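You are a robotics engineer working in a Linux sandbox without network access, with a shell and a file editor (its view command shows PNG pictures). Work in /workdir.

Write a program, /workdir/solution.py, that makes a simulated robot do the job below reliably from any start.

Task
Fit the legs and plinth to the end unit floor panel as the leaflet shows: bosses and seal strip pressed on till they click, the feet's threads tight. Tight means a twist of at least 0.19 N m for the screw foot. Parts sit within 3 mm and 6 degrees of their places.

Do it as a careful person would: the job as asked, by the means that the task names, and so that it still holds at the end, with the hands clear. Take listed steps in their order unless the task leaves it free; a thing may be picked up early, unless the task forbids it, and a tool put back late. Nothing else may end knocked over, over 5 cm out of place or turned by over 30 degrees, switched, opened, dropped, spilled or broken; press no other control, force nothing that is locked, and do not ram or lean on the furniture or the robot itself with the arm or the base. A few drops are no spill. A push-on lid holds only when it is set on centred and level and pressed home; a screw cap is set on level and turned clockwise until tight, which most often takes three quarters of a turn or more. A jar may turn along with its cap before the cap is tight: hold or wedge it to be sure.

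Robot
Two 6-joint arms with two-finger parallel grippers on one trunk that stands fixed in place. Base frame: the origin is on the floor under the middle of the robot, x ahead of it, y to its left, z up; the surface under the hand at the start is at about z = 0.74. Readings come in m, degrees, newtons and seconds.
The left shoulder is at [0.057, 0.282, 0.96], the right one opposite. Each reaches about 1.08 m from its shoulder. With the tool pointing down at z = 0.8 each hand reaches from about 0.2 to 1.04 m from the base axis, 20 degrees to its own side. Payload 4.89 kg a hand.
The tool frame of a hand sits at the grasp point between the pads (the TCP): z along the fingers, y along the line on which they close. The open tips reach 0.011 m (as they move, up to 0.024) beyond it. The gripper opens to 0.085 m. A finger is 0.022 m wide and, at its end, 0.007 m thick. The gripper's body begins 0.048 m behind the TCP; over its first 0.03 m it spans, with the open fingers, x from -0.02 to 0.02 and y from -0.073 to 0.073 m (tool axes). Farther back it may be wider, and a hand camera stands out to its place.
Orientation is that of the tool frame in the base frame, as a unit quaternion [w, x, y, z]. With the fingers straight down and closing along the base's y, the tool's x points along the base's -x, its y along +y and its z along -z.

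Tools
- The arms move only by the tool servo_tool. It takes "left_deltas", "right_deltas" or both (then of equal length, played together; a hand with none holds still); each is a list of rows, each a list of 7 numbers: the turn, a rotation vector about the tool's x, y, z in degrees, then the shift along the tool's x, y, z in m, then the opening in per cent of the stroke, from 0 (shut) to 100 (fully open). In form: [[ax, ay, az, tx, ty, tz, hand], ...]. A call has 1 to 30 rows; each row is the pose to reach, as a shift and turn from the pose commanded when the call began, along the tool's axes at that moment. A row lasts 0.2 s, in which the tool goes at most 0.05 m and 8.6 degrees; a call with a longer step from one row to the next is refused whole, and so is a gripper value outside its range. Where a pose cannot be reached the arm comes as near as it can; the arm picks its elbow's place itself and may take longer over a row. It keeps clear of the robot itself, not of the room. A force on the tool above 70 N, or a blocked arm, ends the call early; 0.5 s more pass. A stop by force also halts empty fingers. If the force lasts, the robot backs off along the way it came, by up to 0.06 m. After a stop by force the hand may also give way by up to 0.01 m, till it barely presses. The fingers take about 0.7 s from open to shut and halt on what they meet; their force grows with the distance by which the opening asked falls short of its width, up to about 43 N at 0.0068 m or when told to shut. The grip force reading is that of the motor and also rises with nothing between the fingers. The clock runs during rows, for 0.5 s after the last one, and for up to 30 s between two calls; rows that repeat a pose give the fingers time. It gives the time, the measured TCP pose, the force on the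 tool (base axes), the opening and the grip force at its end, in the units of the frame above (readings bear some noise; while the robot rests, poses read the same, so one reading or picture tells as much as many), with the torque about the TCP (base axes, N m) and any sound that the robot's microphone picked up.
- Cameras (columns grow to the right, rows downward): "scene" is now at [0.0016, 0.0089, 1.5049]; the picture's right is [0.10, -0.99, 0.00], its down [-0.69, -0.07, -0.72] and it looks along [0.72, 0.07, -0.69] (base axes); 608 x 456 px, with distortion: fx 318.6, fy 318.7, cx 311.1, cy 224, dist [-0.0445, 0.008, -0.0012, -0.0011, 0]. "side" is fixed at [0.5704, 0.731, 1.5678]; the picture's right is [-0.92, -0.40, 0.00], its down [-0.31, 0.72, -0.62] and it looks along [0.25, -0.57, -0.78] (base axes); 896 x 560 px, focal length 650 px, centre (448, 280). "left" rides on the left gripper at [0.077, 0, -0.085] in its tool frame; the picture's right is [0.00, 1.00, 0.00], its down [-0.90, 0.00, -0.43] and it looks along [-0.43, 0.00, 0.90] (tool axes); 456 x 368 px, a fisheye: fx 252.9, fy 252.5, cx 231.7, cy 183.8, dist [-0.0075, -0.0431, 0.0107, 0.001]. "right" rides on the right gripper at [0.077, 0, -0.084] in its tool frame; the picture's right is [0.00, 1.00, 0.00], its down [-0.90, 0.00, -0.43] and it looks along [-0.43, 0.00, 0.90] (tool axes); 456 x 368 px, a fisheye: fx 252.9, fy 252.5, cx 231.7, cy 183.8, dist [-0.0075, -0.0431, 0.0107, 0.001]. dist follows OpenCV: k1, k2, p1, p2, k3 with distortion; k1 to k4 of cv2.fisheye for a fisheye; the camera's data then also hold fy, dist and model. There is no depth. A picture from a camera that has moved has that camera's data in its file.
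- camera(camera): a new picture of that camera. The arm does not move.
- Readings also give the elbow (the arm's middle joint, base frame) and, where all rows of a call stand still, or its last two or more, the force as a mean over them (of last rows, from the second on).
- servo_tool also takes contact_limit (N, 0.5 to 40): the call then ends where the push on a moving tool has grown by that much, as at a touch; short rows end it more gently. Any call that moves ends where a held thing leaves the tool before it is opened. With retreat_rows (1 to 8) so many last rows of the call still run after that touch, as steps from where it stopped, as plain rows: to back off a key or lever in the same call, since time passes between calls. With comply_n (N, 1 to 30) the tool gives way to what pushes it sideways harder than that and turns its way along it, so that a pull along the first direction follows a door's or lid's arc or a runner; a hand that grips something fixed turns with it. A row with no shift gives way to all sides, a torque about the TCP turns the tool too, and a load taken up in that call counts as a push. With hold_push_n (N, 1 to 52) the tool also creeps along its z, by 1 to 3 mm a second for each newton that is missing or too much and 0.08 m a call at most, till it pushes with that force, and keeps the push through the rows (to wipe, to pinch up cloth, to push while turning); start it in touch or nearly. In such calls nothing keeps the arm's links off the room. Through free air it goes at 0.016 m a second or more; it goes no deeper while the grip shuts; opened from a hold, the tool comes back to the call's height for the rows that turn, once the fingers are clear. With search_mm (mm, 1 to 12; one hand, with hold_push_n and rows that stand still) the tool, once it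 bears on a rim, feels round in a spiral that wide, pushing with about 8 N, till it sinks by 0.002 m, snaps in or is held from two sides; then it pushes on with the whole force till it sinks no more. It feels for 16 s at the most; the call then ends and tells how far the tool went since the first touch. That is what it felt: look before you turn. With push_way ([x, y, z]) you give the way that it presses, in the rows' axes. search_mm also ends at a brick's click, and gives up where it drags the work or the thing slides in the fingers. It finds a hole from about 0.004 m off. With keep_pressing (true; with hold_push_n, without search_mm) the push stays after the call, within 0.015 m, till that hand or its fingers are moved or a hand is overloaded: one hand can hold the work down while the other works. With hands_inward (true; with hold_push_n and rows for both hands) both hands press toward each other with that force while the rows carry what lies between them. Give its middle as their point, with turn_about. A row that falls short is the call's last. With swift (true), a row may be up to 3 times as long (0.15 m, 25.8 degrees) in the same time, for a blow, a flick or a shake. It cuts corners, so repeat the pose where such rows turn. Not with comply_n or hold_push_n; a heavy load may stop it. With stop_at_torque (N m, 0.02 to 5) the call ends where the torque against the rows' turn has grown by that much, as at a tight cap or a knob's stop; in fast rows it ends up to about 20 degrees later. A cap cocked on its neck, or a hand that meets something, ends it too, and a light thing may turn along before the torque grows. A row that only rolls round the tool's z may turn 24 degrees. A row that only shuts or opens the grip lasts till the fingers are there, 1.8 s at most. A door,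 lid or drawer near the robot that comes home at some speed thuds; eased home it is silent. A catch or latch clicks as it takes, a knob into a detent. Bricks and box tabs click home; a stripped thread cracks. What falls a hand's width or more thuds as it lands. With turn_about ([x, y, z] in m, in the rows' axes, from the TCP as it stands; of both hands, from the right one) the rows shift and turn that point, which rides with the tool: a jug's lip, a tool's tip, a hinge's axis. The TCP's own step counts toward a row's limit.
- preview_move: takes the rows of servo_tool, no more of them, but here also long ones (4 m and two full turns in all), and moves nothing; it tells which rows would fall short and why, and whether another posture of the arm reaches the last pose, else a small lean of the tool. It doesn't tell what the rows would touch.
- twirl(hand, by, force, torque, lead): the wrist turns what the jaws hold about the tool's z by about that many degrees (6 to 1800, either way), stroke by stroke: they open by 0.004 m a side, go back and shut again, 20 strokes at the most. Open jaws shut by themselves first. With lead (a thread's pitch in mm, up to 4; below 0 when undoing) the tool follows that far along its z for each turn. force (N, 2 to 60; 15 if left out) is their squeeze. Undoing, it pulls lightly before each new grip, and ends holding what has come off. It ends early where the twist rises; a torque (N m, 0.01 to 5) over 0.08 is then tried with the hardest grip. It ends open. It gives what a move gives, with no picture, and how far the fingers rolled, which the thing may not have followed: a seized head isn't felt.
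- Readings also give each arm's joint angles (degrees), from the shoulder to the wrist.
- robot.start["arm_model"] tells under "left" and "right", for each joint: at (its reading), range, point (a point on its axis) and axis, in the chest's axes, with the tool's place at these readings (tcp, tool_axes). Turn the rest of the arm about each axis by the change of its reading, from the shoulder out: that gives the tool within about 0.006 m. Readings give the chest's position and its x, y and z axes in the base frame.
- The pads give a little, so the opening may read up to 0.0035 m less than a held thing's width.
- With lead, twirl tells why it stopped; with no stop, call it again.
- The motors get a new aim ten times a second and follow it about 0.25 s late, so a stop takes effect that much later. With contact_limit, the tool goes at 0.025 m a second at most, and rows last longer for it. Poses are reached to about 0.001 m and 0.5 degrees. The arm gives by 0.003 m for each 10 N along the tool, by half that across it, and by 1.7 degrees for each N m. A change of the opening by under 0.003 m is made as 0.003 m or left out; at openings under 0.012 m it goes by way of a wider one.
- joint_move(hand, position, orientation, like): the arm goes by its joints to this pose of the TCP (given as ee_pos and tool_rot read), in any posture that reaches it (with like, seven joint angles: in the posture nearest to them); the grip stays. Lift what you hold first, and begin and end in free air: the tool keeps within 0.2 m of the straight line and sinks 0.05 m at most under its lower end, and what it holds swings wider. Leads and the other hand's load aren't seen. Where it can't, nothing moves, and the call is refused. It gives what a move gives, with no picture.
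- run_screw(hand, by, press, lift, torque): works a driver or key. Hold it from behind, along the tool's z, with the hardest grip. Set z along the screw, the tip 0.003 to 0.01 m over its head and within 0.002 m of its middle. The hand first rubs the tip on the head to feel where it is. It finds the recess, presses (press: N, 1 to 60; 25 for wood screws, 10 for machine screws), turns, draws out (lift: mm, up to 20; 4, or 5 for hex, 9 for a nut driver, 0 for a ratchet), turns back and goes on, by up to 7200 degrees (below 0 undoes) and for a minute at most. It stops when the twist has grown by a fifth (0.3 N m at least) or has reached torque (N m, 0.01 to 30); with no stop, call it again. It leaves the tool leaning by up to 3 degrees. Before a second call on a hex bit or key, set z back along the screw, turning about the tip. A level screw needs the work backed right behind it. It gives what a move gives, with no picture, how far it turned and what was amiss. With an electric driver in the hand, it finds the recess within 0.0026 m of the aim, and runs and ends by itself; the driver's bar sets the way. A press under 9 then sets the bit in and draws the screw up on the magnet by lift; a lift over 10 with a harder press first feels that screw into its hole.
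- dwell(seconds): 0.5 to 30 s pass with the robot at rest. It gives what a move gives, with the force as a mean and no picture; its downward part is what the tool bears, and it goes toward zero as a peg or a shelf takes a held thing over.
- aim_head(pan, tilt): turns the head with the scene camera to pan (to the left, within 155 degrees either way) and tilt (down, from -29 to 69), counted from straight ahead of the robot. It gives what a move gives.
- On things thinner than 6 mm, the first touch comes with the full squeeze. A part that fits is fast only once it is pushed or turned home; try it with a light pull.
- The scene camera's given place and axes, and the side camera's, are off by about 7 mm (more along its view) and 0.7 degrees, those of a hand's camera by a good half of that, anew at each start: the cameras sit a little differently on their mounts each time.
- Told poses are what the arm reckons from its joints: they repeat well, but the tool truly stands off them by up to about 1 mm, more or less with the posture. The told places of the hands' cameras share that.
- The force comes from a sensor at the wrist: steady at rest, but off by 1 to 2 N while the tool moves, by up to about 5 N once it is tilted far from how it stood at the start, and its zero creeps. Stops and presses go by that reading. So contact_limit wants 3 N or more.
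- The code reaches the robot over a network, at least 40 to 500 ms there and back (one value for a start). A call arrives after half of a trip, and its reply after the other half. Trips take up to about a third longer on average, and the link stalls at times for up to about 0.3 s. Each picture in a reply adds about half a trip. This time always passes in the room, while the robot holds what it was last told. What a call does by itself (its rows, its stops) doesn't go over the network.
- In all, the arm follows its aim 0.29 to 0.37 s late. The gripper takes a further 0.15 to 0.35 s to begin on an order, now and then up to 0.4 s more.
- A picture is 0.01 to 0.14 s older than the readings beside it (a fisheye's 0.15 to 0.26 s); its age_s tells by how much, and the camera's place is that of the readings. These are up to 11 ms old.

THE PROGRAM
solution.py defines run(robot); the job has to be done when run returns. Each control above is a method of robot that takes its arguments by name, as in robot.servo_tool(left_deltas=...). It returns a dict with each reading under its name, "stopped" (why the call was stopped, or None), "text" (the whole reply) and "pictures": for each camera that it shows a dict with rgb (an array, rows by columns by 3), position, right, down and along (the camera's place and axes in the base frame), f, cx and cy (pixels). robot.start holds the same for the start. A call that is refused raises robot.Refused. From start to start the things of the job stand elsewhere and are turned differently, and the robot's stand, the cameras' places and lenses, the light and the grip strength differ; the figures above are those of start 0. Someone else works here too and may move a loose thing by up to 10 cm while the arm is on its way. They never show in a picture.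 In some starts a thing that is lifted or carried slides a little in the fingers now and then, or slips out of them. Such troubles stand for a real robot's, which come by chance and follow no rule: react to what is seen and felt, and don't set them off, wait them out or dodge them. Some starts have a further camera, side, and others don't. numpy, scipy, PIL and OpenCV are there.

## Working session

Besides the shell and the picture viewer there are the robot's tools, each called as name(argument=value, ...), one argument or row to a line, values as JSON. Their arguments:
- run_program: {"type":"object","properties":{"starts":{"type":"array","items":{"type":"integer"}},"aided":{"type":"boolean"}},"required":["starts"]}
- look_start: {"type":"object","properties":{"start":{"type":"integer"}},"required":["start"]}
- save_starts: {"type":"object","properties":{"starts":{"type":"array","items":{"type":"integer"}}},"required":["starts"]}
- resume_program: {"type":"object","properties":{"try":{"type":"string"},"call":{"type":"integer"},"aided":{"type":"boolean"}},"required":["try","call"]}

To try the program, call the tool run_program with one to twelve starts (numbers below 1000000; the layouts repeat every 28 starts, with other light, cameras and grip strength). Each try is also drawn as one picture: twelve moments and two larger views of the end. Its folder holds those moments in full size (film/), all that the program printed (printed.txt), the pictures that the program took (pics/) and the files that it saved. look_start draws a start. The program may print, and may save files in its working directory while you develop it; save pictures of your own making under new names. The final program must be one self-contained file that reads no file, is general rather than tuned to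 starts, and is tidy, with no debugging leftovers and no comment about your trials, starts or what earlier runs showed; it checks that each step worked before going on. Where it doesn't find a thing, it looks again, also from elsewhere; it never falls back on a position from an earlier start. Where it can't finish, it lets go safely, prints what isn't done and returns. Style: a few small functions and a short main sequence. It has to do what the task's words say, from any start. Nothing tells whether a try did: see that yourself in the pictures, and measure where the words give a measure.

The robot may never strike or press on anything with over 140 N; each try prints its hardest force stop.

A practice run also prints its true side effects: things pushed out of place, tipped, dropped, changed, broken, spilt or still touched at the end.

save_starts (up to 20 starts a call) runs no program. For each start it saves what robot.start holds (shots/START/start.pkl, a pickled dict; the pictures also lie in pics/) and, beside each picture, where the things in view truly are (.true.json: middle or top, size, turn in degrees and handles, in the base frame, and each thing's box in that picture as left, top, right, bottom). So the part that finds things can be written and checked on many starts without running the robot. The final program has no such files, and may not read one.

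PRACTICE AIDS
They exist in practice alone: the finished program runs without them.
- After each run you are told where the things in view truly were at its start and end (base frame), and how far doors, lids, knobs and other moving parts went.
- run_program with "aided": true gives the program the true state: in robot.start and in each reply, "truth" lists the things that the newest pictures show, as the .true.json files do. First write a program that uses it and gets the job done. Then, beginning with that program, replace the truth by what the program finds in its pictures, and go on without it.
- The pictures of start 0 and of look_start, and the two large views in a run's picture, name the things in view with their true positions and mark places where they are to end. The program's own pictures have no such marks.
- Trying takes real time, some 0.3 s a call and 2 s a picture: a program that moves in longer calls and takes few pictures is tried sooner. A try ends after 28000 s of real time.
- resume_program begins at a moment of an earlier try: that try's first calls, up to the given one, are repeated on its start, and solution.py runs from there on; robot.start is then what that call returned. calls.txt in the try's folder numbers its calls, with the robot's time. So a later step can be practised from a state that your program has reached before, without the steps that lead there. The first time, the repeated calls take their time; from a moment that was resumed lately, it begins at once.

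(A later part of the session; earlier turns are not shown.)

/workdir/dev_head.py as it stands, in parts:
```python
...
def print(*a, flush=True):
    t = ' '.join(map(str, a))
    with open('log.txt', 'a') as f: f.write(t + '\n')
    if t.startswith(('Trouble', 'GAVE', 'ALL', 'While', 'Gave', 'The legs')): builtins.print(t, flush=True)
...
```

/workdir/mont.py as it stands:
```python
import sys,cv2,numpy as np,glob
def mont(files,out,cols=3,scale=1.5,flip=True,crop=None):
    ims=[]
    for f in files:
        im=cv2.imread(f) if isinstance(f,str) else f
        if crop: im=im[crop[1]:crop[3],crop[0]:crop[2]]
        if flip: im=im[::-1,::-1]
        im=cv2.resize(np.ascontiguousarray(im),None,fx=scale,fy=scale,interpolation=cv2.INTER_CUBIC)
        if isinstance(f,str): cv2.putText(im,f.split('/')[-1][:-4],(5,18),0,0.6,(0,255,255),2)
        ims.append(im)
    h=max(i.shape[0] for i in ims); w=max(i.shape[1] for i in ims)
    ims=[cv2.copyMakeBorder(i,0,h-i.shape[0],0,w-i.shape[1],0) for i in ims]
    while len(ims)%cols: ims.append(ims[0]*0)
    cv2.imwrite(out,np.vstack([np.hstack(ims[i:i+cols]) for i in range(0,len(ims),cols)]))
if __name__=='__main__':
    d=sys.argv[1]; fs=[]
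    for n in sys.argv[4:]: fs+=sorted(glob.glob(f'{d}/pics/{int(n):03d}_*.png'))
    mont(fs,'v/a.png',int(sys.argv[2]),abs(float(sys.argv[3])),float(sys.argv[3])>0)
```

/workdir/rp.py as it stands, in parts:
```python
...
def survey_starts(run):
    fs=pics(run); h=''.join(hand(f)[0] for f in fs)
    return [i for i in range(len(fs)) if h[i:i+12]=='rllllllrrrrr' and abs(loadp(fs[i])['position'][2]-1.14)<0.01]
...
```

run_program(
  starts=[280,281,283,287,295,296,300,301,302,304,305,306],
  aided=false,
)

```text
start 280: the program ran to its end; ended at 1579 s after 707 calls; force stops 0; side effects: none; picture: runs/037_start280/film.png
truly, at the start (base frame, m): end unit floor panel middle [0.788, 0.131, 0.749], turned 89.0 degrees; leg tube middle [0.779, 0.47, 0.805], turned -12.0 degrees; leg tube middle [0.629, 0.367, 0.805], turned -127.0 degrees; leg tube middle [0.766, 0.417, 0.805], turned -90.0 degrees; leg tube middle [0.705, 0.475, 0.805], turned -56.0 degrees; plinth peg ring middle [0.66, -0.274, 0.755], turned 166.0 degrees; plinth peg ring middle [0.737, -0.202, 0.755], turned 5.0 degrees; notched plinth board middle [0.975, 0.0, 0.816], turned -90.0 degrees; plinth vent grille middle [0.948, 0.219, 0.765], turned -105.0 degrees; leg boss middle [0.854, 0.417, 0.768], turned -90.0 degrees; screw foot middle [0.791, -0.104, 0.761], turned 90.0 degrees; leg boss middle [0.854, 0.333, 0.768], turned -90.0 degrees; screw foot middle [0.658, -0.126, 0.761], turned 43.0 degrees; leg boss middle [0.936, 0.417, 0.768], turned -90.0 degrees; screw foot middle [0.908, -0.103, 0.761], turned -11.0 degrees; leg boss middle [0.936, 0.333, 0.768], turned -90.0 degrees
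truly, at the end (base frame, m): end unit floor panel middle [0.787, 0.13, 0.749], turned 90.0 degrees; leg tube middle [0.85, 0.235, 0.828], turned 149.0 degrees; leg tube middle [0.753, 0.025, 0.828], turned 101.0 degrees; leg tube middle [0.755, 0.236, 0.828], turned 108.0 degrees; leg tube middle [0.848, 0.025, 0.828], turned 107.0 degrees; plinth peg ring middle [0.742, 0.236, 0.806], turned 88.0 degrees; plinth peg ring middle [0.741, 0.025, 0.806], turned 88.0 degrees; notched plinth board middle [0.705, 0.131, 0.828], turned 90.0 degrees; plinth vent grille middle [0.698, 0.131, 0.873], turned 90.0 degrees; leg boss middle [0.85, 0.235, 0.769], turned 141.0 degrees; screw foot middle [0.755, 0.236, 0.884], turned -1.0 degrees; leg boss middle [0.753, 0.026, 0.769], turned -135.0 degrees; screw foot middle [0.753, 0.025, 0.884], turned -53.0 degrees; leg boss middle [0.848, 0.025, 0.769], turned -123.0 degrees; screw foot middle [0.848, 0.025, 0.884], turned -106.0 degrees; leg boss middle [0.755, 0.236, 0.769], turned -85.0 degrees
A foot is tight at 0.65 N m.
A foot is tight at 0.62 N m.
A foot is tight at 0.57 N m.
A foot is tight at 0.63 N m.
The legs and the plinth are fitted.

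start 281: the program ran to its end; ended at 1622 s after 786 calls; force stops 0; side effects: none; picture: runs/037_start281/film.png
truly, at the start (base frame, m): end unit floor panel middle [0.785, 0.031, 0.749], turned -88.0 degrees; leg tube middle [0.63, 0.33, 0.805], turned 24.0 degrees; leg tube middle [0.625, 0.194, 0.805], turned -53.0 degrees; leg tube middle [0.7, 0.37, 0.805], turned -117.0 degrees; leg tube middle [0.766, 0.233, 0.805], turned -90.0 degrees; plinth peg ring middle [0.737, -0.217, 0.755], turned 111.0 degrees; plinth peg ring middle [0.877, -0.196, 0.755], turned -86.0 degrees; notched plinth board middle [0.975, -0.1, 0.816], turned -90.0 degrees; plinth vent grille middle [0.953, 0.125, 0.765], turned -45.0 degrees; leg boss middle [0.854, 0.317, 0.768], turned -90.0 degrees; screw foot middle [0.798, -0.429, 0.761], turned -165.0 degrees; leg boss middle [0.854, 0.233, 0.768], turned -90.0 degrees; screw foot middle [0.768, -0.331, 0.761], turned -170.0 degrees; leg boss middle [0.992, 0.324, 0.762], turned -83.0 degrees; screw foot middle [0.684, -0.319, 0.761], turned -96.0 degrees; leg boss middle [0.936, 0.233, 0.768], turned -90.0 degrees
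truly, at the end (base frame, m): end unit floor panel middle [0.784, 0.031, 0.749], turned -88.0 degrees; leg tube middle [0.815, 0.137, 0.828], turned -103.0 degrees; leg tube middle [0.822, -0.073, 0.828], turned 168.0 degrees; leg tube middle [0.727, -0.075, 0.828], turned 37.0 degrees; leg tube middle [0.72, 0.134, 0.828], turned 149.0 degrees; plinth peg ring middle [0.833, -0.072, 0.806], turned -87.0 degrees; plinth peg ring middle [0.827, 0.137, 0.806], turned -89.0 degrees; notched plinth board middle [0.866, 0.034, 0.828], turned -88.0 degrees; plinth vent grille middle [0.874, 0.034, 0.873], turned -89.0 degrees; leg boss middle [0.72, 0.134, 0.769], turned -95.0 degrees; screw foot middle [0.727, -0.075, 0.884], turned 155.0 degrees; leg boss middle [0.815, 0.137, 0.769], turned -133.0 degrees; screw foot middle [0.822, -0.073, 0.884], turned 81.0 degrees; leg boss middle [0.726, -0.076, 0.769], turned -178.0 degrees; screw foot middle [0.815, 0.137, 0.884], turned 179.0 degrees; leg boss middle [0.821, -0.073, 0.769], turned -116.0 degrees
Trouble: the left arm met something on its way in
A foot is tight at 0.73 N m.
A foot is tight at 0.60 N m.
A foot is tight at 0.53 N m.
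Trouble: the screw foot is not where it was
A foot is tight at 0.63 N m.
The legs and the plinth are fitted.

start 283: the program ran to its end; ended at 1614 s after 755 calls; force stops 0; side effects: none; picture: runs/037_start283/film.png
truly, at the start (base frame, m): end unit floor panel middle [0.79, 0.081, 0.749], turned -88.0 degrees; leg tube middle [0.758, 0.47, 0.805], turned -61.0 degrees; leg tube middle [0.684, 0.333, 0.805], turned -90.0 degrees; leg tube middle [0.627, 0.295, 0.805], turned 46.0 degrees; leg tube middle [0.766, 0.333, 0.805], turned -90.0 degrees; plinth peg ring middle [0.68, -0.127, 0.755], turned 67.0 degrees; plinth peg ring middle [0.717, -0.255, 0.755], turned 107.0 degrees; notched plinth board middle [0.975, 0.0, 0.816], turned -90.0 degrees; plinth vent grille middle [0.955, 0.242, 0.765], turned 52.0 degrees; leg boss middle [0.854, 0.417, 0.768], turned -90.0 degrees; screw foot middle [0.824, -0.163, 0.761], turned -90.0 degrees; leg boss middle [0.854, 0.333, 0.768], turned -90.0 degrees; screw foot middle [0.824, -0.247, 0.761], turned -90.0 degrees; leg boss middle [0.936, 0.417, 0.768], turned -90.0 degrees; screw foot middle [0.825, -0.333, 0.761], turned -139.0 degrees; leg boss middle [0.936, 0.333, 0.768], turned -90.0 degrees
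truly, at the end (base frame, m): end unit floor panel middle [0.79, 0.081, 0.749], turned -88.0 degrees; leg tube middle [0.734, -0.027, 0.828], turned 90.0 degrees; leg tube middle [0.819, 0.187, 0.828], turned 142.0 degrees; leg tube middle [0.828, -0.023, 0.828], turned -96.0 degrees; leg tube middle [0.724, 0.183, 0.828], turned 150.0 degrees; plinth peg ring middle [0.84, -0.022, 0.806], turned -88.0 degrees; plinth peg ring middle [0.831, 0.187, 0.806], turned -89.0 degrees; notched plinth board middle [0.871, 0.085, 0.828], turned -87.0 degrees; plinth vent grille middle [0.878, 0.084, 0.873], turned 93.0 degrees; leg boss middle [0.828, -0.023, 0.769], turned -132.0 degrees; screw foot middle [0.819, 0.187, 0.884], turned -177.0 degrees; leg boss middle [0.819, 0.187, 0.769], turned -150.0 degrees; screw foot middle [0.724, 0.183, 0.884], turned -145.0 degrees; leg boss middle [0.733, -0.027, 0.769], turned -135.0 degrees; screw foot middle [0.734, -0.027, 0.884], turned 131.0 degrees; leg boss middle [0.724, 0.183, 0.769], turned -92.0 degrees
A foot is tight at 0.60 N m.
A foot is tight at 0.57 N m.
A foot is tight at 0.77 N m.
A foot is tight at 0.61 N m.
The legs and the plinth are fitted.

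start 287: the program ran to its end; ended at 1832 s after 814 calls; force stops 0; side effects: none; picture: runs/037_start287/film.png
truly, at the start (base frame, m): end unit floor panel middle [0.805, 0.168, 0.749], turned 89.0 degrees; leg tube middle [0.75, 0.532, 0.805], turned -128.0 degrees; leg tube middle [0.628, 0.391, 0.805], turned -78.0 degrees; leg tube middle [0.645, 0.525, 0.805], turned -78.0 degrees; leg tube middle [0.655, 0.234, 0.805], turned 147.0 degrees; plinth peg ring middle [0.825, -0.295, 0.755], turned -57.0 degrees; plinth peg ring middle [0.732, -0.163, 0.755], turned -91.0 degrees; notched plinth board middle [0.975, 0.05, 0.816], turned -90.0 degrees; plinth vent grille middle [0.976, 0.277, 0.765], turned -81.0 degrees; leg boss middle [0.854, 0.467, 0.768], turned -90.0 degrees; screw foot middle [0.824, -0.113, 0.761], turned -90.0 degrees; leg boss middle [0.854, 0.383, 0.768], turned -90.0 degrees; screw foot middle [0.703, -0.082, 0.761], turned 157.0 degrees; leg boss middle [0.936, 0.467, 0.768], turned -90.0 degrees; screw foot middle [0.72, -0.24, 0.761], turned 52.0 degrees; leg boss middle [0.936, 0.383, 0.768], turned -90.0 degrees
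truly, at the end (base frame, m): end unit floor panel middle [0.804, 0.168, 0.749], turned 89.0 degrees; leg tube middle [0.867, 0.272, 0.828], turned 35.0 degrees; leg tube middle [0.772, 0.274, 0.828], turned 164.0 degrees; leg tube middle [0.862, 0.062, 0.828], turned 80.0 degrees; leg tube middle [0.767, 0.064, 0.828], turned 34.0 degrees; plinth peg ring middle [0.755, 0.065, 0.806], turned 88.0 degrees; plinth peg ring middle [0.76, 0.275, 0.806], turned 86.0 degrees; notched plinth board middle [0.722, 0.169, 0.828], turned 89.0 degrees; plinth vent grille middle [0.715, 0.169, 0.873], turned -91.0 degrees; leg boss middle [0.768, 0.064, 0.769], turned -113.0 degrees; screw foot middle [0.772, 0.274, 0.884], turned -169.0 degrees; leg boss middle [0.772, 0.274, 0.769], turned -99.0 degrees; screw foot middle [0.767, 0.064, 0.884], turned 65.0 degrees; leg boss middle [0.863, 0.062, 0.769], turned -114.0 degrees; screw foot middle [0.862, 0.062, 0.884], turned 5.0 degrees; leg boss middle [0.867, 0.272, 0.769], turned -76.0 degrees
A foot is tight at 0.71 N m.
A foot is tight at 0.88 N m.
A foot is tight at 0.70 N m.
A foot is tight at 0.58 N m.
The legs and the plinth are fitted.

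start 295: the program ran to its end; ended at 2044 s after 859 calls; force stops 0; side effects: none; picture: runs/037_start295/film.png
truly, at the start (base frame, m): end unit floor panel middle [0.807, -0.022, 0.749], turned -95.0 degrees; leg tube middle [0.621, 0.268, 0.805], turned -64.0 degrees; leg tube middle [0.684, 0.183, 0.805], turned -90.0 degrees; leg tube middle [0.619, 0.186, 0.805], turned -169.0 degrees; leg tube middle [0.766, 0.183, 0.805], turned -90.0 degrees; plinth peg ring middle [0.692, -0.27, 0.755], turned 120.0 degrees; plinth peg ring middle [0.733, -0.353, 0.755], turned -85.0 degrees; notched plinth board middle [0.975, -0.15, 0.816], turned -90.0 degrees; plinth vent grille middle [0.97, 0.079, 0.765], turned -87.0 degrees; leg boss middle [0.759, 0.32, 0.762], turned -107.0 degrees; screw foot middle [0.834, -0.483, 0.761], turned 161.0 degrees; leg boss middle [0.854, 0.183, 0.768], turned -90.0 degrees; screw foot middle [0.824, -0.397, 0.761], turned -90.0 degrees; leg boss middle [0.951, 0.32, 0.762], turned 15.0 degrees; screw foot middle [0.683, -0.445, 0.761], turned 164.0 degrees; leg boss middle [0.936, 0.183, 0.768], turned -90.0 degrees
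truly, at the end (base frame, m): end unit floor panel middle [0.807, -0.022, 0.749], turned -95.0 degrees; leg tube middle [0.755, 0.088, 0.828], turned 173.0 degrees; leg tube middle [0.832, -0.13, 0.828], turned 139.0 degrees; leg tube middle [0.85, 0.079, 0.828], turned 66.0 degrees; leg tube middle [0.737, -0.121, 0.828], turned 139.0 degrees; plinth peg ring middle [0.861, 0.078, 0.806], turned -96.0 degrees; plinth peg ring middle [0.844, -0.13, 0.806], turned -96.0 degrees; notched plinth board middle [0.888, -0.029, 0.828], turned -95.0 degrees; plinth vent grille middle [0.896, -0.029, 0.873], turned 85.0 degrees; leg boss middle [0.737, -0.122, 0.769], turned 159.0 degrees; screw foot middle [0.737, -0.121, 0.884], turned 120.0 degrees; leg boss middle [0.849, 0.08, 0.769], turned -74.0 degrees; screw foot middle [0.85, 0.079, 0.884], turned -140.0 degrees; leg boss middle [0.754, 0.088, 0.769], turned -4.0 degrees; screw foot middle [0.755, 0.088, 0.884], turned 168.0 degrees; leg boss middle [0.832, -0.13, 0.769], turned -117.0 degrees
A foot is tight at 0.55 N m.
A foot is tight at 0.57 N m.
A foot is tight at 0.74 N m.
Trouble: the screw foot is not where it was
Trouble: the screw foot is not where it was
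Trouble: the screw foot is not where it was
A foot is tight at 0.62 N m.
The legs and the plinth are fitted.

start 296: the program ran to its end; ended at 1422 s after 683 calls; force stops 0; side effects: none; picture: runs/037_start296/film.png
truly, at the start (base frame, m): end unit floor panel middle [0.804, 0.07, 0.749], turned -90.0 degrees; leg tube middle [0.747, 0.421, 0.805], turned -38.0 degrees; leg tube middle [0.624, 0.316, 0.805], turned -136.0 degrees; leg tube middle [0.97, 0.149, 0.805], turned 20.0 degrees; leg tube middle [0.644, 0.42, 0.805], turned -179.0 degrees; plinth peg ring middle [0.747, -0.33, 0.755], turned -71.0 degrees; plinth peg ring middle [0.706, -0.234, 0.755], turned -80.0 degrees; notched plinth board middle [0.975, -0.05, 0.816], turned -90.0 degrees; plinth vent grille middle [1.001, 0.314, 0.765], turned 89.0 degrees; leg boss middle [0.854, 0.367, 0.768], turned -90.0 degrees; screw foot middle [0.788, -0.151, 0.761], turned -31.0 degrees; leg boss middle [0.854, 0.283, 0.768], turned -90.0 degrees; screw foot middle [0.689, -0.148, 0.761], turned -110.0 degrees; leg boss middle [0.954, 0.429, 0.762], turned 11.0 degrees; screw foot middle [0.906, -0.213, 0.761], turned -90.0 degrees; leg boss middle [0.936, 0.283, 0.768], turned -90.0 degrees
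truly, at the end (base frame, m): end unit floor panel middle [0.804, 0.07, 0.749], turned -90.0 degrees; leg tube middle [0.743, 0.176, 0.828], turned 119.0 degrees; leg tube middle [0.837, 0.175, 0.828], turned 101.0 degrees; leg tube middle [0.742, -0.034, 0.828], turned -100.0 degrees; leg tube middle [0.837, -0.035, 0.828], turned -14.0 degrees; plinth peg ring middle [0.849, -0.035, 0.806], turned -92.0 degrees; plinth peg ring middle [0.85, 0.175, 0.806], turned -90.0 degrees; notched plinth board middle [0.886, 0.07, 0.828], turned -90.0 degrees; plinth vent grille middle [0.894, 0.07, 0.873], turned -90.0 degrees; leg boss middle [0.837, -0.035, 0.769], turned -106.0 degrees; screw foot middle [0.837, -0.035, 0.884], turned -131.0 degrees; leg boss middle [0.743, 0.176, 0.769], turned -101.0 degrees; screw foot middle [0.837, 0.175, 0.884], turned 173.0 degrees; leg boss middle [0.742, -0.034, 0.769], turned -46.0 degrees; screw foot middle [0.743, 0.176, 0.884], turned 159.0 degrees; leg boss middle [0.838, 0.175, 0.769], turned -102.0 degrees
A foot is tight at 0.64 N m.
A foot is tight at 0.78 N m.
A foot is tight at 0.61 N m.
A foot is tight at 0.55 N m.
The legs and the plinth are fitted.

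start 300: the program ran to its end; ended at 1466 s after 696 calls; force stops 0; side effects: none; picture: runs/037_start300/film.png
truly, at the start (base frame, m): end unit floor panel middle [0.805, 0.025, 0.749], turned -90.0 degrees; leg tube middle [0.684, 0.317, 0.805], turned -90.0 degrees; leg tube middle [0.636, 0.379, 0.805], turned 8.0 degrees; leg tube middle [0.623, 0.276, 0.805], turned 70.0 degrees; leg tube middle [0.777, 0.378, 0.805], turned 54.0 degrees; plinth peg ring middle [0.749, -0.309, 0.755], turned 3.0 degrees; plinth peg ring middle [0.672, -0.318, 0.755], turned -173.0 degrees; notched plinth board middle [0.975, -0.1, 0.816], turned -90.0 degrees; plinth vent grille middle [0.982, 0.121, 0.765], turned -98.0 degrees; leg boss middle [0.854, 0.317, 0.768], turned -90.0 degrees; screw foot middle [0.778, -0.203, 0.761], turned -75.0 degrees; leg boss middle [0.854, 0.233, 0.768], turned -90.0 degrees; screw foot middle [0.78, -0.395, 0.761], turned -174.0 degrees; leg boss middle [0.936, 0.317, 0.768], turned -90.0 degrees; screw foot middle [0.894, -0.198, 0.761], turned 8.0 degrees; leg boss middle [0.936, 0.233, 0.768], turned -90.0 degrees
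truly, at the end (base frame, m): end unit floor panel middle [0.804, 0.025, 0.749], turned -89.0 degrees; leg tube middle [0.837, 0.13, 0.828], turned 142.0 degrees; leg tube middle [0.741, 0.129, 0.828], turned 152.0 degrees; leg tube middle [0.839, -0.079, 0.828], turned -69.0 degrees; leg tube middle [0.745, -0.08, 0.828], turned -173.0 degrees; plinth peg ring middle [0.851, -0.08, 0.806], turned -91.0 degrees; plinth peg ring middle [0.849, 0.13, 0.806], turned -90.0 degrees; notched plinth board middle [0.887, 0.026, 0.828], turned -90.0 degrees; plinth vent grille middle [0.895, 0.026, 0.873], turned -90.0 degrees; leg boss middle [0.742, 0.129, 0.769], turned -107.0 degrees; screw foot middle [0.837, 0.13, 0.884], turned -170.0 degrees; leg boss middle [0.837, 0.13, 0.769], turned -101.0 degrees; screw foot middle [0.745, -0.08, 0.884], turned 145.0 degrees; leg boss middle [0.839, -0.08, 0.769], turned -123.0 degrees; screw foot middle [0.741, 0.129, 0.884], turned -97.0 degrees; leg boss middle [0.744, -0.081, 0.769], turned -110.0 degrees
A foot is tight at 0.64 N m.
A foot is tight at 0.84 N m.
A foot is tight at 0.50 N m.
A foot is tight at 0.78 N m.
The legs and the plinth are fitted.

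start 301: the program ran to its end; ended at 1580 s after 705 calls; force stops 0; side effects: none; picture: runs/037_start301/film.png
truly, at the start (base frame, m): end unit floor panel middle [0.815, 0.112, 0.749], turned -89.0 degrees; leg tube middle [0.632, 0.305, 0.805], turned -121.0 degrees; leg tube middle [0.625, 0.454, 0.805], turned -76.0 degrees; leg tube middle [0.766, 0.417, 0.805], turned -90.0 degrees; leg tube middle [0.766, 0.333, 0.805], turned -90.0 degrees; plinth peg ring middle [0.671, -0.114, 0.755], turned 161.0 degrees; plinth peg ring middle [0.666, -0.212, 0.755], turned 28.0 degrees; notched plinth board middle [0.975, 0.0, 0.816], turned -90.0 degrees; plinth vent grille middle [0.953, 0.227, 0.765], turned -88.0 degrees; leg boss middle [0.852, 0.477, 0.762], turned -4.0 degrees; screw foot middle [0.799, -0.328, 0.761], turned 121.0 degrees; leg boss middle [0.854, 0.333, 0.768], turned -90.0 degrees; screw foot middle [0.754, -0.23, 0.761], turned 129.0 degrees; leg boss middle [0.95, 0.471, 0.762], turned 24.0 degrees; screw foot middle [0.871, -0.111, 0.761], turned -29.0 degrees; leg boss middle [0.936, 0.333, 0.768], turned -90.0 degrees
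truly, at the end (base frame, m): end unit floor panel middle [0.815, 0.111, 0.749], turned -89.0 degrees; leg tube middle [0.851, 0.007, 0.828], turned 112.0 degrees; leg tube middle [0.756, 0.005, 0.828], turned 101.0 degrees; leg tube middle [0.846, 0.218, 0.828], turned 153.0 degrees; leg tube middle [0.752, 0.215, 0.828], turned 162.0 degrees; plinth peg ring middle [0.859, 0.218, 0.806], turned -89.0 degrees; plinth peg ring middle [0.864, 0.008, 0.806], turned -91.0 degrees; notched plinth board middle [0.898, 0.114, 0.828], turned -89.0 degrees; plinth vent grille middle [0.906, 0.115, 0.873], turned -89.0 degrees; leg boss middle [0.751, 0.215, 0.769], turned -90.0 degrees; screw foot middle [0.756, 0.005, 0.884], turned 74.0 degrees; leg boss middle [0.851, 0.007, 0.769], turned -133.0 degrees; screw foot middle [0.846, 0.218, 0.884], turned 53.0 degrees; leg boss middle [0.756, 0.005, 0.769], turned -32.0 degrees; screw foot middle [0.851, 0.007, 0.884], turned -133.0 degrees; leg boss middle [0.846, 0.217, 0.769], turned -92.0 degrees
A foot is tight at 0.58 N m.
A foot is tight at 0.50 N m.
A foot is tight at 0.68 N m.
A foot is tight at 0.68 N m.
The legs and the plinth are fitted.

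start 302: the program ran to its end; ended at 1614 s after 741 calls; force stops 0; side effects: none; picture: runs/037_start302/film.png
truly, at the start (base frame, m): end unit floor panel middle [0.835, 0.077, 0.749], turned 89.0 degrees; leg tube middle [0.786, 0.42, 0.805], turned -8.0 degrees; leg tube middle [0.684, 0.283, 0.805], turned -90.0 degrees; leg tube middle [0.627, 0.388, 0.805], turned 154.0 degrees; leg tube middle [0.625, 0.309, 0.805], turned -70.0 degrees; plinth peg ring middle [0.666, -0.169, 0.755], turned -90.0 degrees; plinth peg ring middle [0.68, -0.246, 0.755], turned -93.0 degrees; notched plinth board middle [0.975, -0.05, 0.816], turned -90.0 degrees; plinth vent grille middle [0.97, 0.169, 0.765], turned 91.0 degrees; leg boss middle [0.854, 0.367, 0.768], turned -90.0 degrees; screw foot middle [0.858, -0.13, 0.761], turned -32.0 degrees; leg boss middle [0.854, 0.283, 0.768], turned -90.0 degrees; screw foot middle [0.824, -0.37, 0.761], turned -35.0 degrees; leg boss middle [0.936, 0.367, 0.768], turned -90.0 degrees; screw foot middle [0.906, -0.213, 0.761], turned -90.0 degrees; leg boss middle [0.936, 0.283, 0.768], turned -90.0 degrees
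truly, at the end (base frame, m): end unit floor panel middle [0.835, 0.077, 0.749], turned 89.0 degrees; leg tube middle [0.898, 0.181, 0.828], turned 168.0 degrees; leg tube middle [0.798, -0.028, 0.828], turned 153.0 degrees; leg tube middle [0.894, -0.029, 0.828], turned 0.0 degrees; leg tube middle [0.803, 0.183, 0.828], turned 153.0 degrees; plinth peg ring middle [0.786, -0.026, 0.806], turned 82.0 degrees; plinth peg ring middle [0.791, 0.184, 0.806], turned 87.0 degrees; notched plinth board middle [0.752, 0.079, 0.828], turned 88.0 degrees; plinth vent grille middle [0.744, 0.078, 0.873], turned 88.0 degrees; leg boss middle [0.898, 0.181, 0.769], turned -98.0 degrees; screw foot middle [0.803, 0.183, 0.884], turned -127.0 degrees; leg boss middle [0.799, -0.027, 0.769], turned -118.0 degrees; screw foot middle [0.894, -0.029, 0.884], turned -121.0 degrees; leg boss middle [0.803, 0.182, 0.769], turned -105.0 degrees; screw foot middle [0.798, -0.028, 0.884], turned 175.0 degrees; leg boss middle [0.894, -0.029, 0.769], turned -104.0 degrees
A foot is tight at 0.91 N m.
A foot is tight at 0.53 N m.
A foot is tight at 0.56 N m.
A foot is tight at 0.54 N m.
The legs and the plinth are fitted.

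start 304: the program ran to its end; ended at 1720 s after 725 calls; force stops 0; side effects: none; picture: runs/037_start304/film.png
truly, at the start (base frame, m): end unit floor panel middle [0.815, 0.023, 0.749], turned -92.0 degrees; leg tube middle [0.62, 0.199, 0.805], turned 144.0 degrees; leg tube middle [0.822, 0.381, 0.805], turned 167.0 degrees; leg tube middle [0.766, 0.317, 0.805], turned -90.0 degrees; leg tube middle [0.711, 0.379, 0.805], turned -143.0 degrees; plinth peg ring middle [0.703, -0.207, 0.755], turned -111.0 degrees; plinth peg ring middle [0.643, -0.39, 0.755], turned -31.0 degrees; notched plinth board middle [0.975, -0.1, 0.816], turned -90.0 degrees; plinth vent grille middle [0.973, 0.127, 0.765], turned -99.0 degrees; leg boss middle [0.854, 0.317, 0.768], turned -90.0 degrees; screw foot middle [0.734, -0.309, 0.761], turned 136.0 degrees; leg boss middle [0.854, 0.233, 0.768], turned -90.0 degrees; screw foot middle [0.795, -0.405, 0.761], turned 10.0 degrees; leg boss middle [0.936, 0.317, 0.768], turned -90.0 degrees; screw foot middle [0.906, -0.263, 0.761], turned -90.0 degrees; leg boss middle [0.632, 0.353, 0.762], turned -88.0 degrees
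truly, at the end (base frame, m): end unit floor panel middle [0.815, 0.022, 0.749], turned -92.0 degrees; leg tube middle [0.844, -0.084, 0.828], turned 15.0 degrees; leg tube middle [0.749, -0.081, 0.828], turned -64.0 degrees; leg tube middle [0.852, 0.125, 0.828], turned 139.0 degrees; leg tube middle [0.756, 0.129, 0.828], turned 9.0 degrees; plinth peg ring middle [0.864, 0.125, 0.806], turned -91.0 degrees; plinth peg ring middle [0.857, -0.084, 0.806], turned -92.0 degrees; notched plinth board middle [0.896, 0.02, 0.828], turned -92.0 degrees; plinth vent grille middle [0.903, 0.02, 0.873], turned -92.0 degrees; leg boss middle [0.757, 0.129, 0.769], turned -91.0 degrees; screw foot middle [0.844, -0.084, 0.884], turned 41.0 degrees; leg boss middle [0.852, 0.126, 0.769], turned -100.0 degrees; screw foot middle [0.756, 0.129, 0.884], turned -45.0 degrees; leg boss middle [0.844, -0.084, 0.769], turned -116.0 degrees; screw foot middle [0.852, 0.125, 0.884], turned -177.0 degrees; leg boss middle [0.749, -0.081, 0.769], turned 166.0 degrees
A foot is tight at 0.54 N m.
A foot is tight at 0.81 N m.
Trouble: the screw foot is not where it was
A foot is tight at 0.51 N m.
A foot is tight at 0.55 N m.
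The legs and the plinth are fitted.

start 305: the program ran to its end; ended at 728 s after 332 calls; force stops 0; side effects: unit tube on the floor; picture: runs/037_start305/film.png
truly, at the start (base frame, m): end unit floor panel middle [0.803, 0.06, 0.749], turned -84.0 degrees; leg tube middle [0.623, 0.276, 0.805], turned 48.0 degrees; leg tube middle [0.644, 0.419, 0.805], turned -162.0 degrees; leg tube middle [0.766, 0.367, 0.805], turned -90.0 degrees; leg tube middle [0.766, 0.283, 0.805], turned -90.0 degrees; plinth peg ring middle [0.678, -0.188, 0.755], turned -148.0 degrees; plinth peg ring middle [0.67, -0.287, 0.755], turned 115.0 degrees; notched plinth board middle [0.975, -0.05, 0.816], turned -90.0 degrees; plinth vent grille middle [0.958, 0.169, 0.765], turned 101.0 degrees; leg boss middle [0.854, 0.367, 0.768], turned -90.0 degrees; screw foot middle [0.799, -0.156, 0.761], turned 56.0 degrees; leg boss middle [0.854, 0.283, 0.768], turned -90.0 degrees; screw foot middle [0.824, -0.297, 0.761], turned -90.0 degrees; leg boss middle [0.993, 0.381, 0.762], turned -96.0 degrees; screw foot middle [0.906, -0.213, 0.761], turned -90.0 degrees; leg boss middle [0.936, 0.283, 0.768], turned -90.0 degrees
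truly, at the end (base frame, m): end unit floor panel middle [0.804, 0.06, 0.749], turned -84.0 degrees; leg tube middle [0.826, 0.168, 0.828], turned 40.0 degrees; leg tube middle [0.656, 0.852, 0.017], turned 100.0 degrees; leg tube middle [0.847, -0.041, 0.828], turned -118.0 degrees; leg tube middle [0.731, 0.158, 0.828], turned -104.0 degrees; plinth peg ring middle [0.678, -0.188, 0.755], turned -148.0 degrees; plinth peg ring middle [0.67, -0.287, 0.755], turned 115.0 degrees; notched plinth board middle [0.975, -0.05, 0.816], turned -90.0 degrees; plinth vent grille middle [0.958, 0.169, 0.765], turned 101.0 degrees; leg boss middle [0.732, 0.158, 0.769], turned -141.0 degrees; screw foot middle [0.799, -0.156, 0.761], turned 56.0 degrees; leg boss middle [0.847, -0.041, 0.769], turned 133.0 degrees; screw foot middle [0.824, -0.297, 0.761], turned -90.0 degrees; leg boss middle [0.753, -0.051, 0.769], turned -125.0 degrees; screw foot middle [0.906, -0.213, 0.761], turned -90.0 degrees; leg boss middle [0.826, 0.168, 0.769], turned -96.0 degrees
Trouble: the leg tube is not in the fingers
Trouble: no leg tube was found that a hand can bring to its place
Trouble: no leg tube was found that a hand can bring to its place
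Trouble: no leg tube was found that a hand can bring to its place
Trouble: no leg tube was found that a hand can bring to its place
Gave up, as no leg tube was found that a hand can bring to its place. Not done: fit leg tube 4, fit peg ring 1, fit peg ring 2, fit plinth board, fit vent grille, fit seal strip, fit screw foot 1, screw in screw foot 1, tighten screw foot 1, fit screw foot 2, screw in screw foot 2, tighten screw foot 2, fit screw foot 3, screw in screw foot 3, tighten screw foot 3, fit screw foot 4, screw in screw foot 4, tighten screw foot 4, centre the plinth.

start 306: the program ran to its end; ended at 1458 s after 701 calls; force stops 0; side effects: none; picture: runs/037_start306/film.png
truly, at the start (base frame, m): end unit floor panel middle [0.8, 0.05, 0.749], turned -90.0 degrees; leg tube middle [0.665, 0.231, 0.805], turned -104.0 degrees; leg tube middle [0.742, 0.422, 0.805], turned 65.0 degrees; leg tube middle [0.934, 0.169, 0.805], turned 5.0 degrees; leg tube middle [0.766, 0.283, 0.805], turned -90.0 degrees; plinth peg ring middle [0.716, -0.153, 0.755], turned 105.0 degrees; plinth peg ring middle [0.626, -0.348, 0.755], turned -72.0 degrees; notched plinth board middle [0.975, -0.05, 0.816], turned -90.0 degrees; plinth vent grille middle [0.987, 0.169, 0.765], turned 101.0 degrees; leg boss middle [0.849, 0.42, 0.762], turned -89.0 degrees; screw foot middle [0.824, -0.213, 0.761], turned -90.0 degrees; leg boss middle [0.854, 0.283, 0.768], turned -90.0 degrees; screw foot middle [0.824, -0.297, 0.761], turned -90.0 degrees; leg boss middle [0.936, 0.367, 0.768], turned -90.0 degrees; screw foot middle [0.724, -0.346, 0.761], turned 177.0 degrees; leg boss middle [0.936, 0.283, 0.768], turned -90.0 degrees
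truly, at the end (base frame, m): end unit floor panel middle [0.8, 0.049, 0.749], turned -90.0 degrees; leg tube middle [0.834, 0.155, 0.828], turned 129.0 degrees; leg tube middle [0.739, -0.055, 0.828], turned -145.0 degrees; leg tube middle [0.833, -0.056, 0.828], turned -127.0 degrees; leg tube middle [0.738, 0.154, 0.828], turned 143.0 degrees; plinth peg ring middle [0.846, 0.154, 0.806], turned -92.0 degrees; plinth peg ring middle [0.846, -0.056, 0.806], turned -89.0 degrees; notched plinth board middle [0.883, 0.05, 0.828], turned -90.0 degrees; plinth vent grille middle [0.891, 0.05, 0.873], turned 90.0 degrees; leg boss middle [0.738, -0.056, 0.769], turned -148.0 degrees; screw foot middle [0.833, -0.056, 0.884], turned 175.0 degrees; leg boss middle [0.738, 0.154, 0.769], turned -145.0 degrees; screw foot middle [0.834, 0.155, 0.884], turned 159.0 degrees; leg boss middle [0.833, -0.056, 0.769], turned -133.0 degrees; screw foot middle [0.738, 0.154, 0.884], turned 66.0 degrees; leg boss middle [0.833, 0.154, 0.769], turned -88.0 degrees
A foot is tight at 0.63 N m.
A foot is tight at 0.55 N m.
A foot is tight at 0.88 N m.
A foot is tight at 0.90 N m.
The legs and the plinth are fitted.
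```

View /workdir/runs/037_start305/film.png

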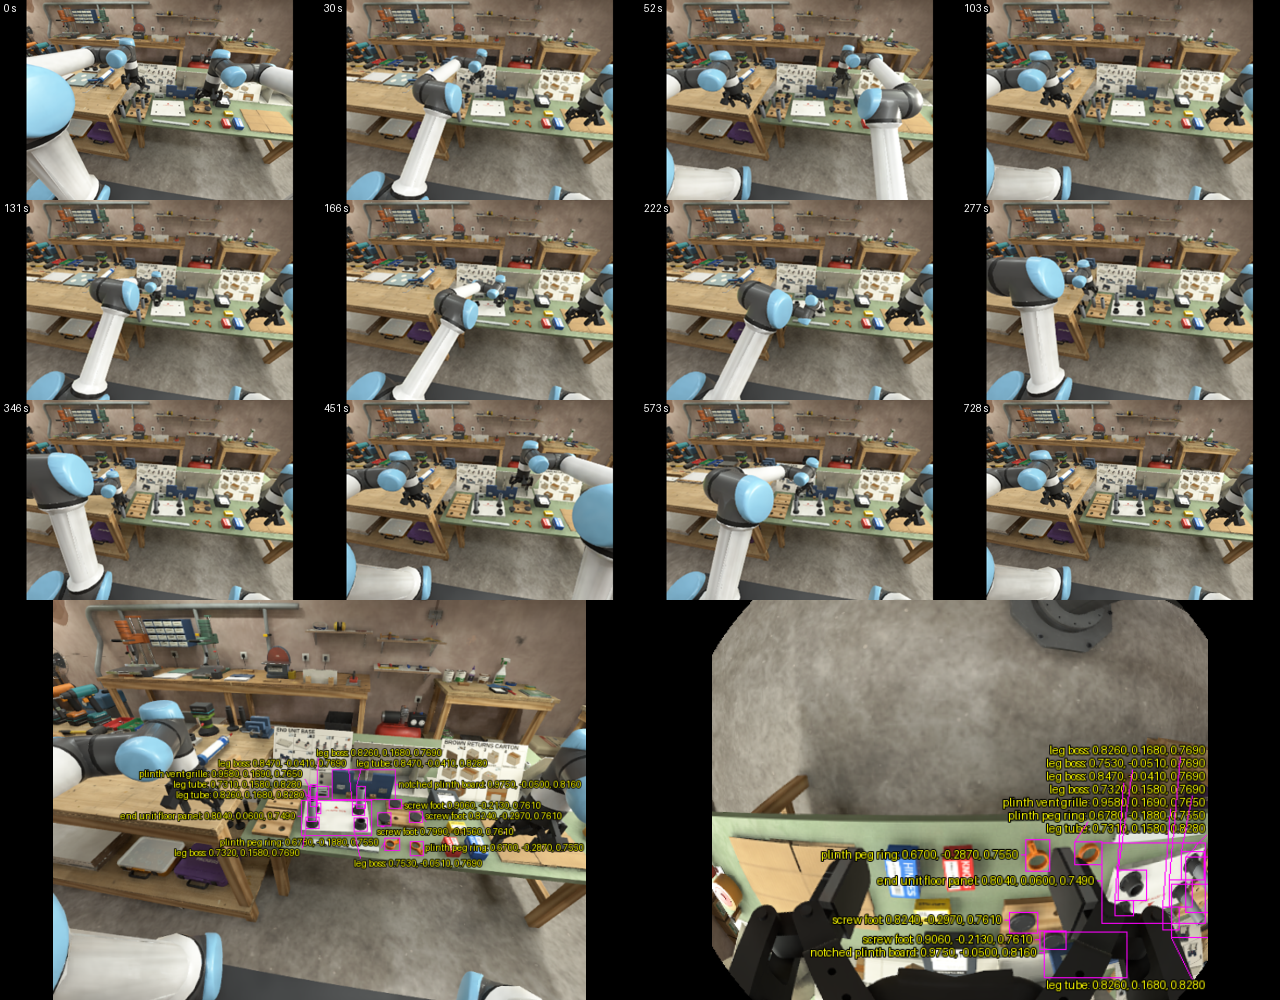

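```bash
cd /workdir && cp solution.py final_B.py && cp -r src src_B && ls runs/037_start305 runs/037_start305/pics | head -150 | tr '\n' ' '; cat pm.py; sed -n 150,215p runs/037_start305/calls.txt | cut -c1-220
```

```text
runs/037_start305: calls.txt film film.png pics printed.txt solution.py  runs/037_start305/pics: 000_left.json 000_left.png 000_right.json 000_right.png 000_scene.json 000_scene.png 000_side.json 000_side.png 005_right.json 005_right.png 010_left.json 010_left.png 014_left.json 014_left.png 017_left.json 017_left.png 021_left.json 021_left.png 025_left.json 025_left.png 029_left.json 029_left.png 034_right.json 034_right.png 038_right.json 038_right.png 042_right.json 042_right.png 046_right.json 046_right.png 050_right.json 050_right.png 057_left.json 057_left.png 065_left.json 065_left.png 078_left.json 078_left.png 087_left.json 087_left.png 099_left.json 099_left.png 107_left.json 107_left.png 119_left.json 119_left.png 127_left.json 127_left.png 141_left.json 141_left.png 149_left.json 149_left.png 159_left.json 159_left.png 163_left.json 163_left.png 171_left.json 171_left.png 180_left.json 180_left.png 184_left.json 184_left.png 191_left.json 191_left.png 201_left.json 201_left.png 204_left.json 204_left.png 215_right.json 215_right.png 220_left.json 220_left.png 223_left.json 223_left.png 226_left.json 226_left.png 229_left.json 229_left.png 233_left.json 233_left.png 236_left.json 236_left.png 240_right.json 240_right.png 243_right.json 243_right.png 247_right.json 247_right.png 250_right.json 250_right.png 253_right.json 253_right.png 257_right.json 257_right.png 261_left.json 261_left.png 264_left.json 264_left.png 267_left.json 267_left.png 270_left.json 270_left.png 274_left.json 274_left.png 277_left.json 277_left.png 281_right.json 281_right.png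 284_right.json 284_right.png 287_right.json 287_right.png 291_right.json 291_right.png 294_right.json 294_right.png 298_right.json 298_right.png 302_left.json 302_left.png 305_left.json 305_left.png 308_left.json 308_left.png 311_left.json 311_left.png 314_left.json 314_left.png 318_left.json 318_left.png 322_right.json 322_right.png 325_right.json 325_right.png 328_right.json 328_right.png 331_right.json 331_right.png 334_right.json 334_right.png 338_right.json import sys,cv2,glob,numpy as np
from mont import mont
run=sys.argv[1]; ims=[]
for n in sys.argv[3:]:
    f=glob.glob('runs/%s/pics/%03d_*.png'%(run,int(n)))[0]
    im=cv2.imread(f); im=(255*(im/255.)**0.75).astype(np.uint8); cv2.putText(im,f.split('/')[-1],(5,15),0,0.5,(0,255,255),1); ims.append(im)
c=int(sys.argv[2])
while len(ims)%c: ims.append(np.zeros_like(ims[0]))
cv2.imwrite('m.png',np.vstack([np.hstack(ims[i:i+c]) for i in range(0,len(ims),c)]))
150 306.3 s camera
151 310.3 s servo_tool
152 311.4 s dwell
153 311.5 s camera
154 312.9 s servo_tool
155 315.5 s servo_tool
156 317.8 s servo_tool
157 319.8 s servo_tool
158 321.9 s servo_tool
159 323.0 s dwell
160 323.1 s camera
161 325.4 s servo_tool
162 326.4 s servo_tool
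163 328.9 s servo_tool
164 331.3 s servo_tool
165 332.9 s servo_tool
166 334.3 s servo_tool
167 335.9 s servo_tool
168 337.0 s dwell
169 337.2 s camera
170 341.1 s servo_tool
171 342.2 s dwell
172 342.4 s camera
173 343.8 s servo_tool
174 346.3 s servo_tool
175 348.6 s servo_tool
176 350.8 s servo_tool
177 352.4 s servo_tool
178 354.0 s servo_tool
179 357.1 s servo_tool
180 360.1 s servo_tool
181 361.2 s dwell
182 361.4 s camera
183 364.6 s servo_tool
184 367.6 s servo_tool
185 368.8 s dwell
186 368.9 s camera
187 371.2 s servo_tool
188 372.3 s dwell
189 372.5 s camera
190 374.7 s servo_tool
191 375.9 s dwell
192 376.0 s camera
193 380.2 s servo_tool
194 381.3 s dwell
195 381.4 s camera
196 384.4 s servo_tool
197 385.5 s dwell
198 385.7 s camera
199 390.6 s servo_tool
200 391.8 s dwell
201 391.9 s camera
202 395.5 s servo_tool
203 398.1 s servo_tool
204 399.2 s dwell
205 399.4 s camera
206 401.5 s servo_tool
207 402.7 s dwell
208 402.8 s camera
209 407.0 s servo_tool
210 408.1 s dwell
211 408.2 s camera
212 411.2 s servo_tool
213 412.3 s dwell
214 412.5 s camera
215 417.4 s servo_tool
```

```bash
cd /workdir && python3 pm.py 037_start305 3 180 184 191 201 204 220 && sed -n 128,150p runs/037_start305/calls.txt; ls runs/037_start305/film
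```

```text
128 270.5 s servo_tool
129 272.1 s servo_tool
130 273.2 s dwell
131 273.3 s camera
132 276.6 s servo_tool
133 277.8 s dwell
134 277.9 s camera
135 279.3 s servo_tool
136 281.8 s servo_tool
137 283.9 s servo_tool
138 285.9 s servo_tool
139 291.0 s servo_tool
140 292.1 s dwell
141 292.3 s camera
142 294.6 s servo_tool
143 295.6 s servo_tool
144 298.0 s servo_tool
145 300.4 s servo_tool
146 302.0 s servo_tool
147 303.4 s servo_tool
148 305.0 s servo_tool
149 306.1 s dwell
150 306.3 s camera
00_0s.png
01_30s.png
02_52s.png
03_103s.png
04_131s.png
05_166s.png
06_222s.png
07_277s.png
08_346s.png
09_451s.png
10_573s.png
11_728s.png
```

View /workdir/m.png

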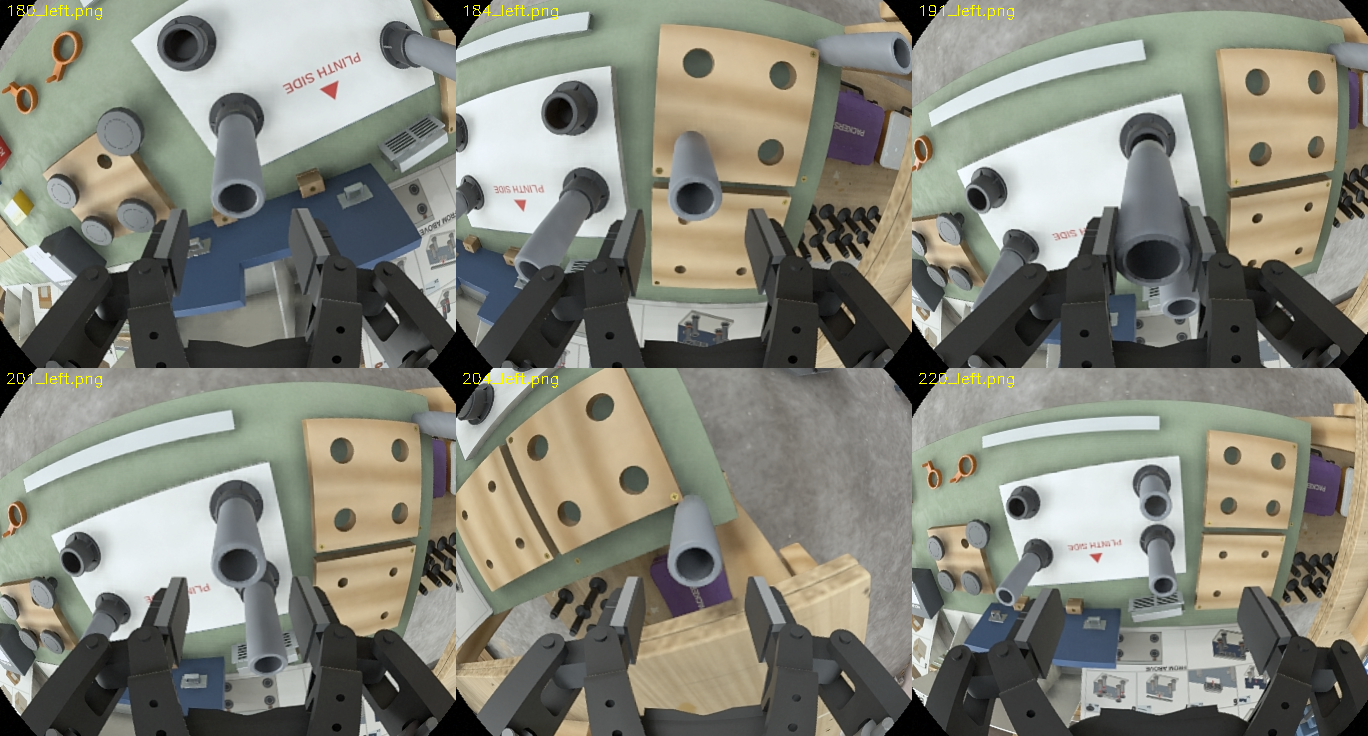

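```bash
cd /workdir && cat rp.py; python3 - <<'E'
from rp import *
for r in ('037_start295','037_start281','037_start304'):
    print(r, survey_starts(r))
E
ls runs/037_start295/pics | grep png | tr '\n' ' ' | sed 's/.png//g; s/_left/l/g; s/_right/r/g'
```

```text
from off import *
import time, re, os, builtins
from mock import Mock
def log(*a):
    if VERB[0]: print(*['[%s]' % ' '.join('%.1f' % v for v in x) if isinstance(x, np.ndarray) else x for x in a], flush=True)
VERB=[True]
import off; off.log=log
def pics(run):
    fs=[f for f in glob.glob('runs/%s/pics/*_[lr]*t.png'%run) if not f.split('/')[-1].startswith('000')]
    return sorted(fs,key=lambda f:int(f.split('/')[-1].split('_')[0]))
def num(f): return int(f.split('/')[-1].split('_')[0])
def hand(f): return f.split('_')[-1][:-4]
def survey_starts(run):
    fs=pics(run); h=''.join(hand(f)[0] for f in fs)
    return [i for i in range(len(fs)) if h[i:i+12]=='rllllllrrrrr' and abs(loadp(fs[i])['position'][2]-1.14)<0.01]
def newcell(run):
    return Cell(Mock(int(run.split('start')[1])%28))
def do_survey(cell,run,k):
    fs=pics(run); i=survey_starts(run)[k]; it=iter(fs[i:i+12])
    def look_from(self,arm,eye,target,way):
        f=next(it); assert hand(f)==arm.name; v=loadv(f,arm.mount); cell.lastviews.append(v); return [v]
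    cell.lastviews=[]; old=Cell.look_from; Cell.look_from=look_from
    try: survey(cell)
    finally: Cell.look_from=old
    return cell.lastviews
def getv(cell,run,n,opening=0.085):
    f=[f for f in pics(run) if num(f)==n][0]
    return loadv(f,cell.arms[hand(f)=='right'].mount,opening)
def mark(cell,shape,count,keep=()):
    """so many parts of a kind are fitted; keep: xy of those that stay loose"""
    loose=[p for p in cell.all(shape) if not p.fitted and all(np.linalg.norm(p.middle[:2]-k)>0.02 for k in keep)]
    for p,seat in zip(loose,seats(shape)[sum(q.fitted for q in cell.all(shape)):count]):
        p.pose=cell.panel.pose@(shift(z=-THREAD)@seat if shape is FOOT else seat); p.fitted=True
def show(cell):
    for p in cell.parts: print('  ',p.shape.name,(1000*p.middle).round(),'tilt %d head %d'%(tilt(p.pose),heading(p.pose[:3,0])),'fitted'*p.fitted,'astray'*p.astray)
037_start295 [0, 70, 83, 96]
037_start281 [0, 51, 83]
037_start304 [0, 63]
000l 000r 000_scene 000_side 005r 010l 015l 019l 023l 027l 031l 036r 040r 044r 048r 052r 059l 067l 080l 088l 103l 111l 123l 131l 144l 152l 161l 168l 178l 184r 192r 201r 206l 213l 223l 226l 234l 244l 248r 257r 273r 277r 285r 296l 304l 329l 337l 341r 349r 356r 360r 368r 377r 381r 390r 406r 413r 422r 428l 467l 474r 503r 510r 520r 524r 579r 585l 611r 618r 628r 632l 670l 677r 701r 704r 708l 711l 714l 717l 720l 723l 728r 731r 734r 737r 740r 744r 747r 751l 754l 757l 760l 763l 767l 771r 774r 777r 780r 783r 787r 790r 794l 797l 800l 803l 806l 810l 814r 817r 820r 823r 826r 830r 837r 846r 851l 891r 897l 919r 922r 
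```

```bash
cd /workdir && python3 pm.py 037_start295 3 701 744 787 830 837 783 && grep -n camera runs/037_start295/calls.txt | sed -n 66,112p | tr '\n' ';'
```

```text
571:571 1375.0 s camera;575:575 1388.0 s camera;612:612 1492.6 s camera;619:619 1507.1 s camera;642:642 1553.8 s camera;645:645 1560.1 s camera;649:649 1569.0 s camera;652:652 1573.2 s camera;655:655 1577.5 s camera;658:658 1583.9 s camera;661:661 1589.2 s camera;664:664 1596.5 s camera;668:668 1605.2 s camera;671:671 1609.5 s camera;674:674 1615.8 s camera;677:677 1621.0 s camera;680:680 1628.3 s camera;684:684 1642.6 s camera;687:687 1648.8 s camera;691:691 1657.6 s camera;694:694 1661.8 s camera;697:697 1667.1 s camera;700:700 1673.9 s camera;703:703 1679.3 s camera;706:706 1686.5 s camera;710:710 1695.2 s camera;713:713 1699.8 s camera;716:716 1706.6 s camera;719:719 1712.2 s camera;722:722 1719.2 s camera;726:726 1734.3 s camera;729:729 1740.6 s camera;733:733 1749.3 s camera;736:736 1754.3 s camera;739:739 1758.6 s camera;742:742 1765.0 s camera;745:745 1770.3 s camera;748:748 1777.8 s camera;752:752 1786.5 s camera;755:755 1791.0 s camera;758:758 1797.4 s camera;761:761 1802.8 s camera;764:764 1810.1 s camera;768:768 1823.9 s camera;775:775 1838.8 s camera;784:784 1855.4 s camera;789:789 1869.4 s camera;
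```

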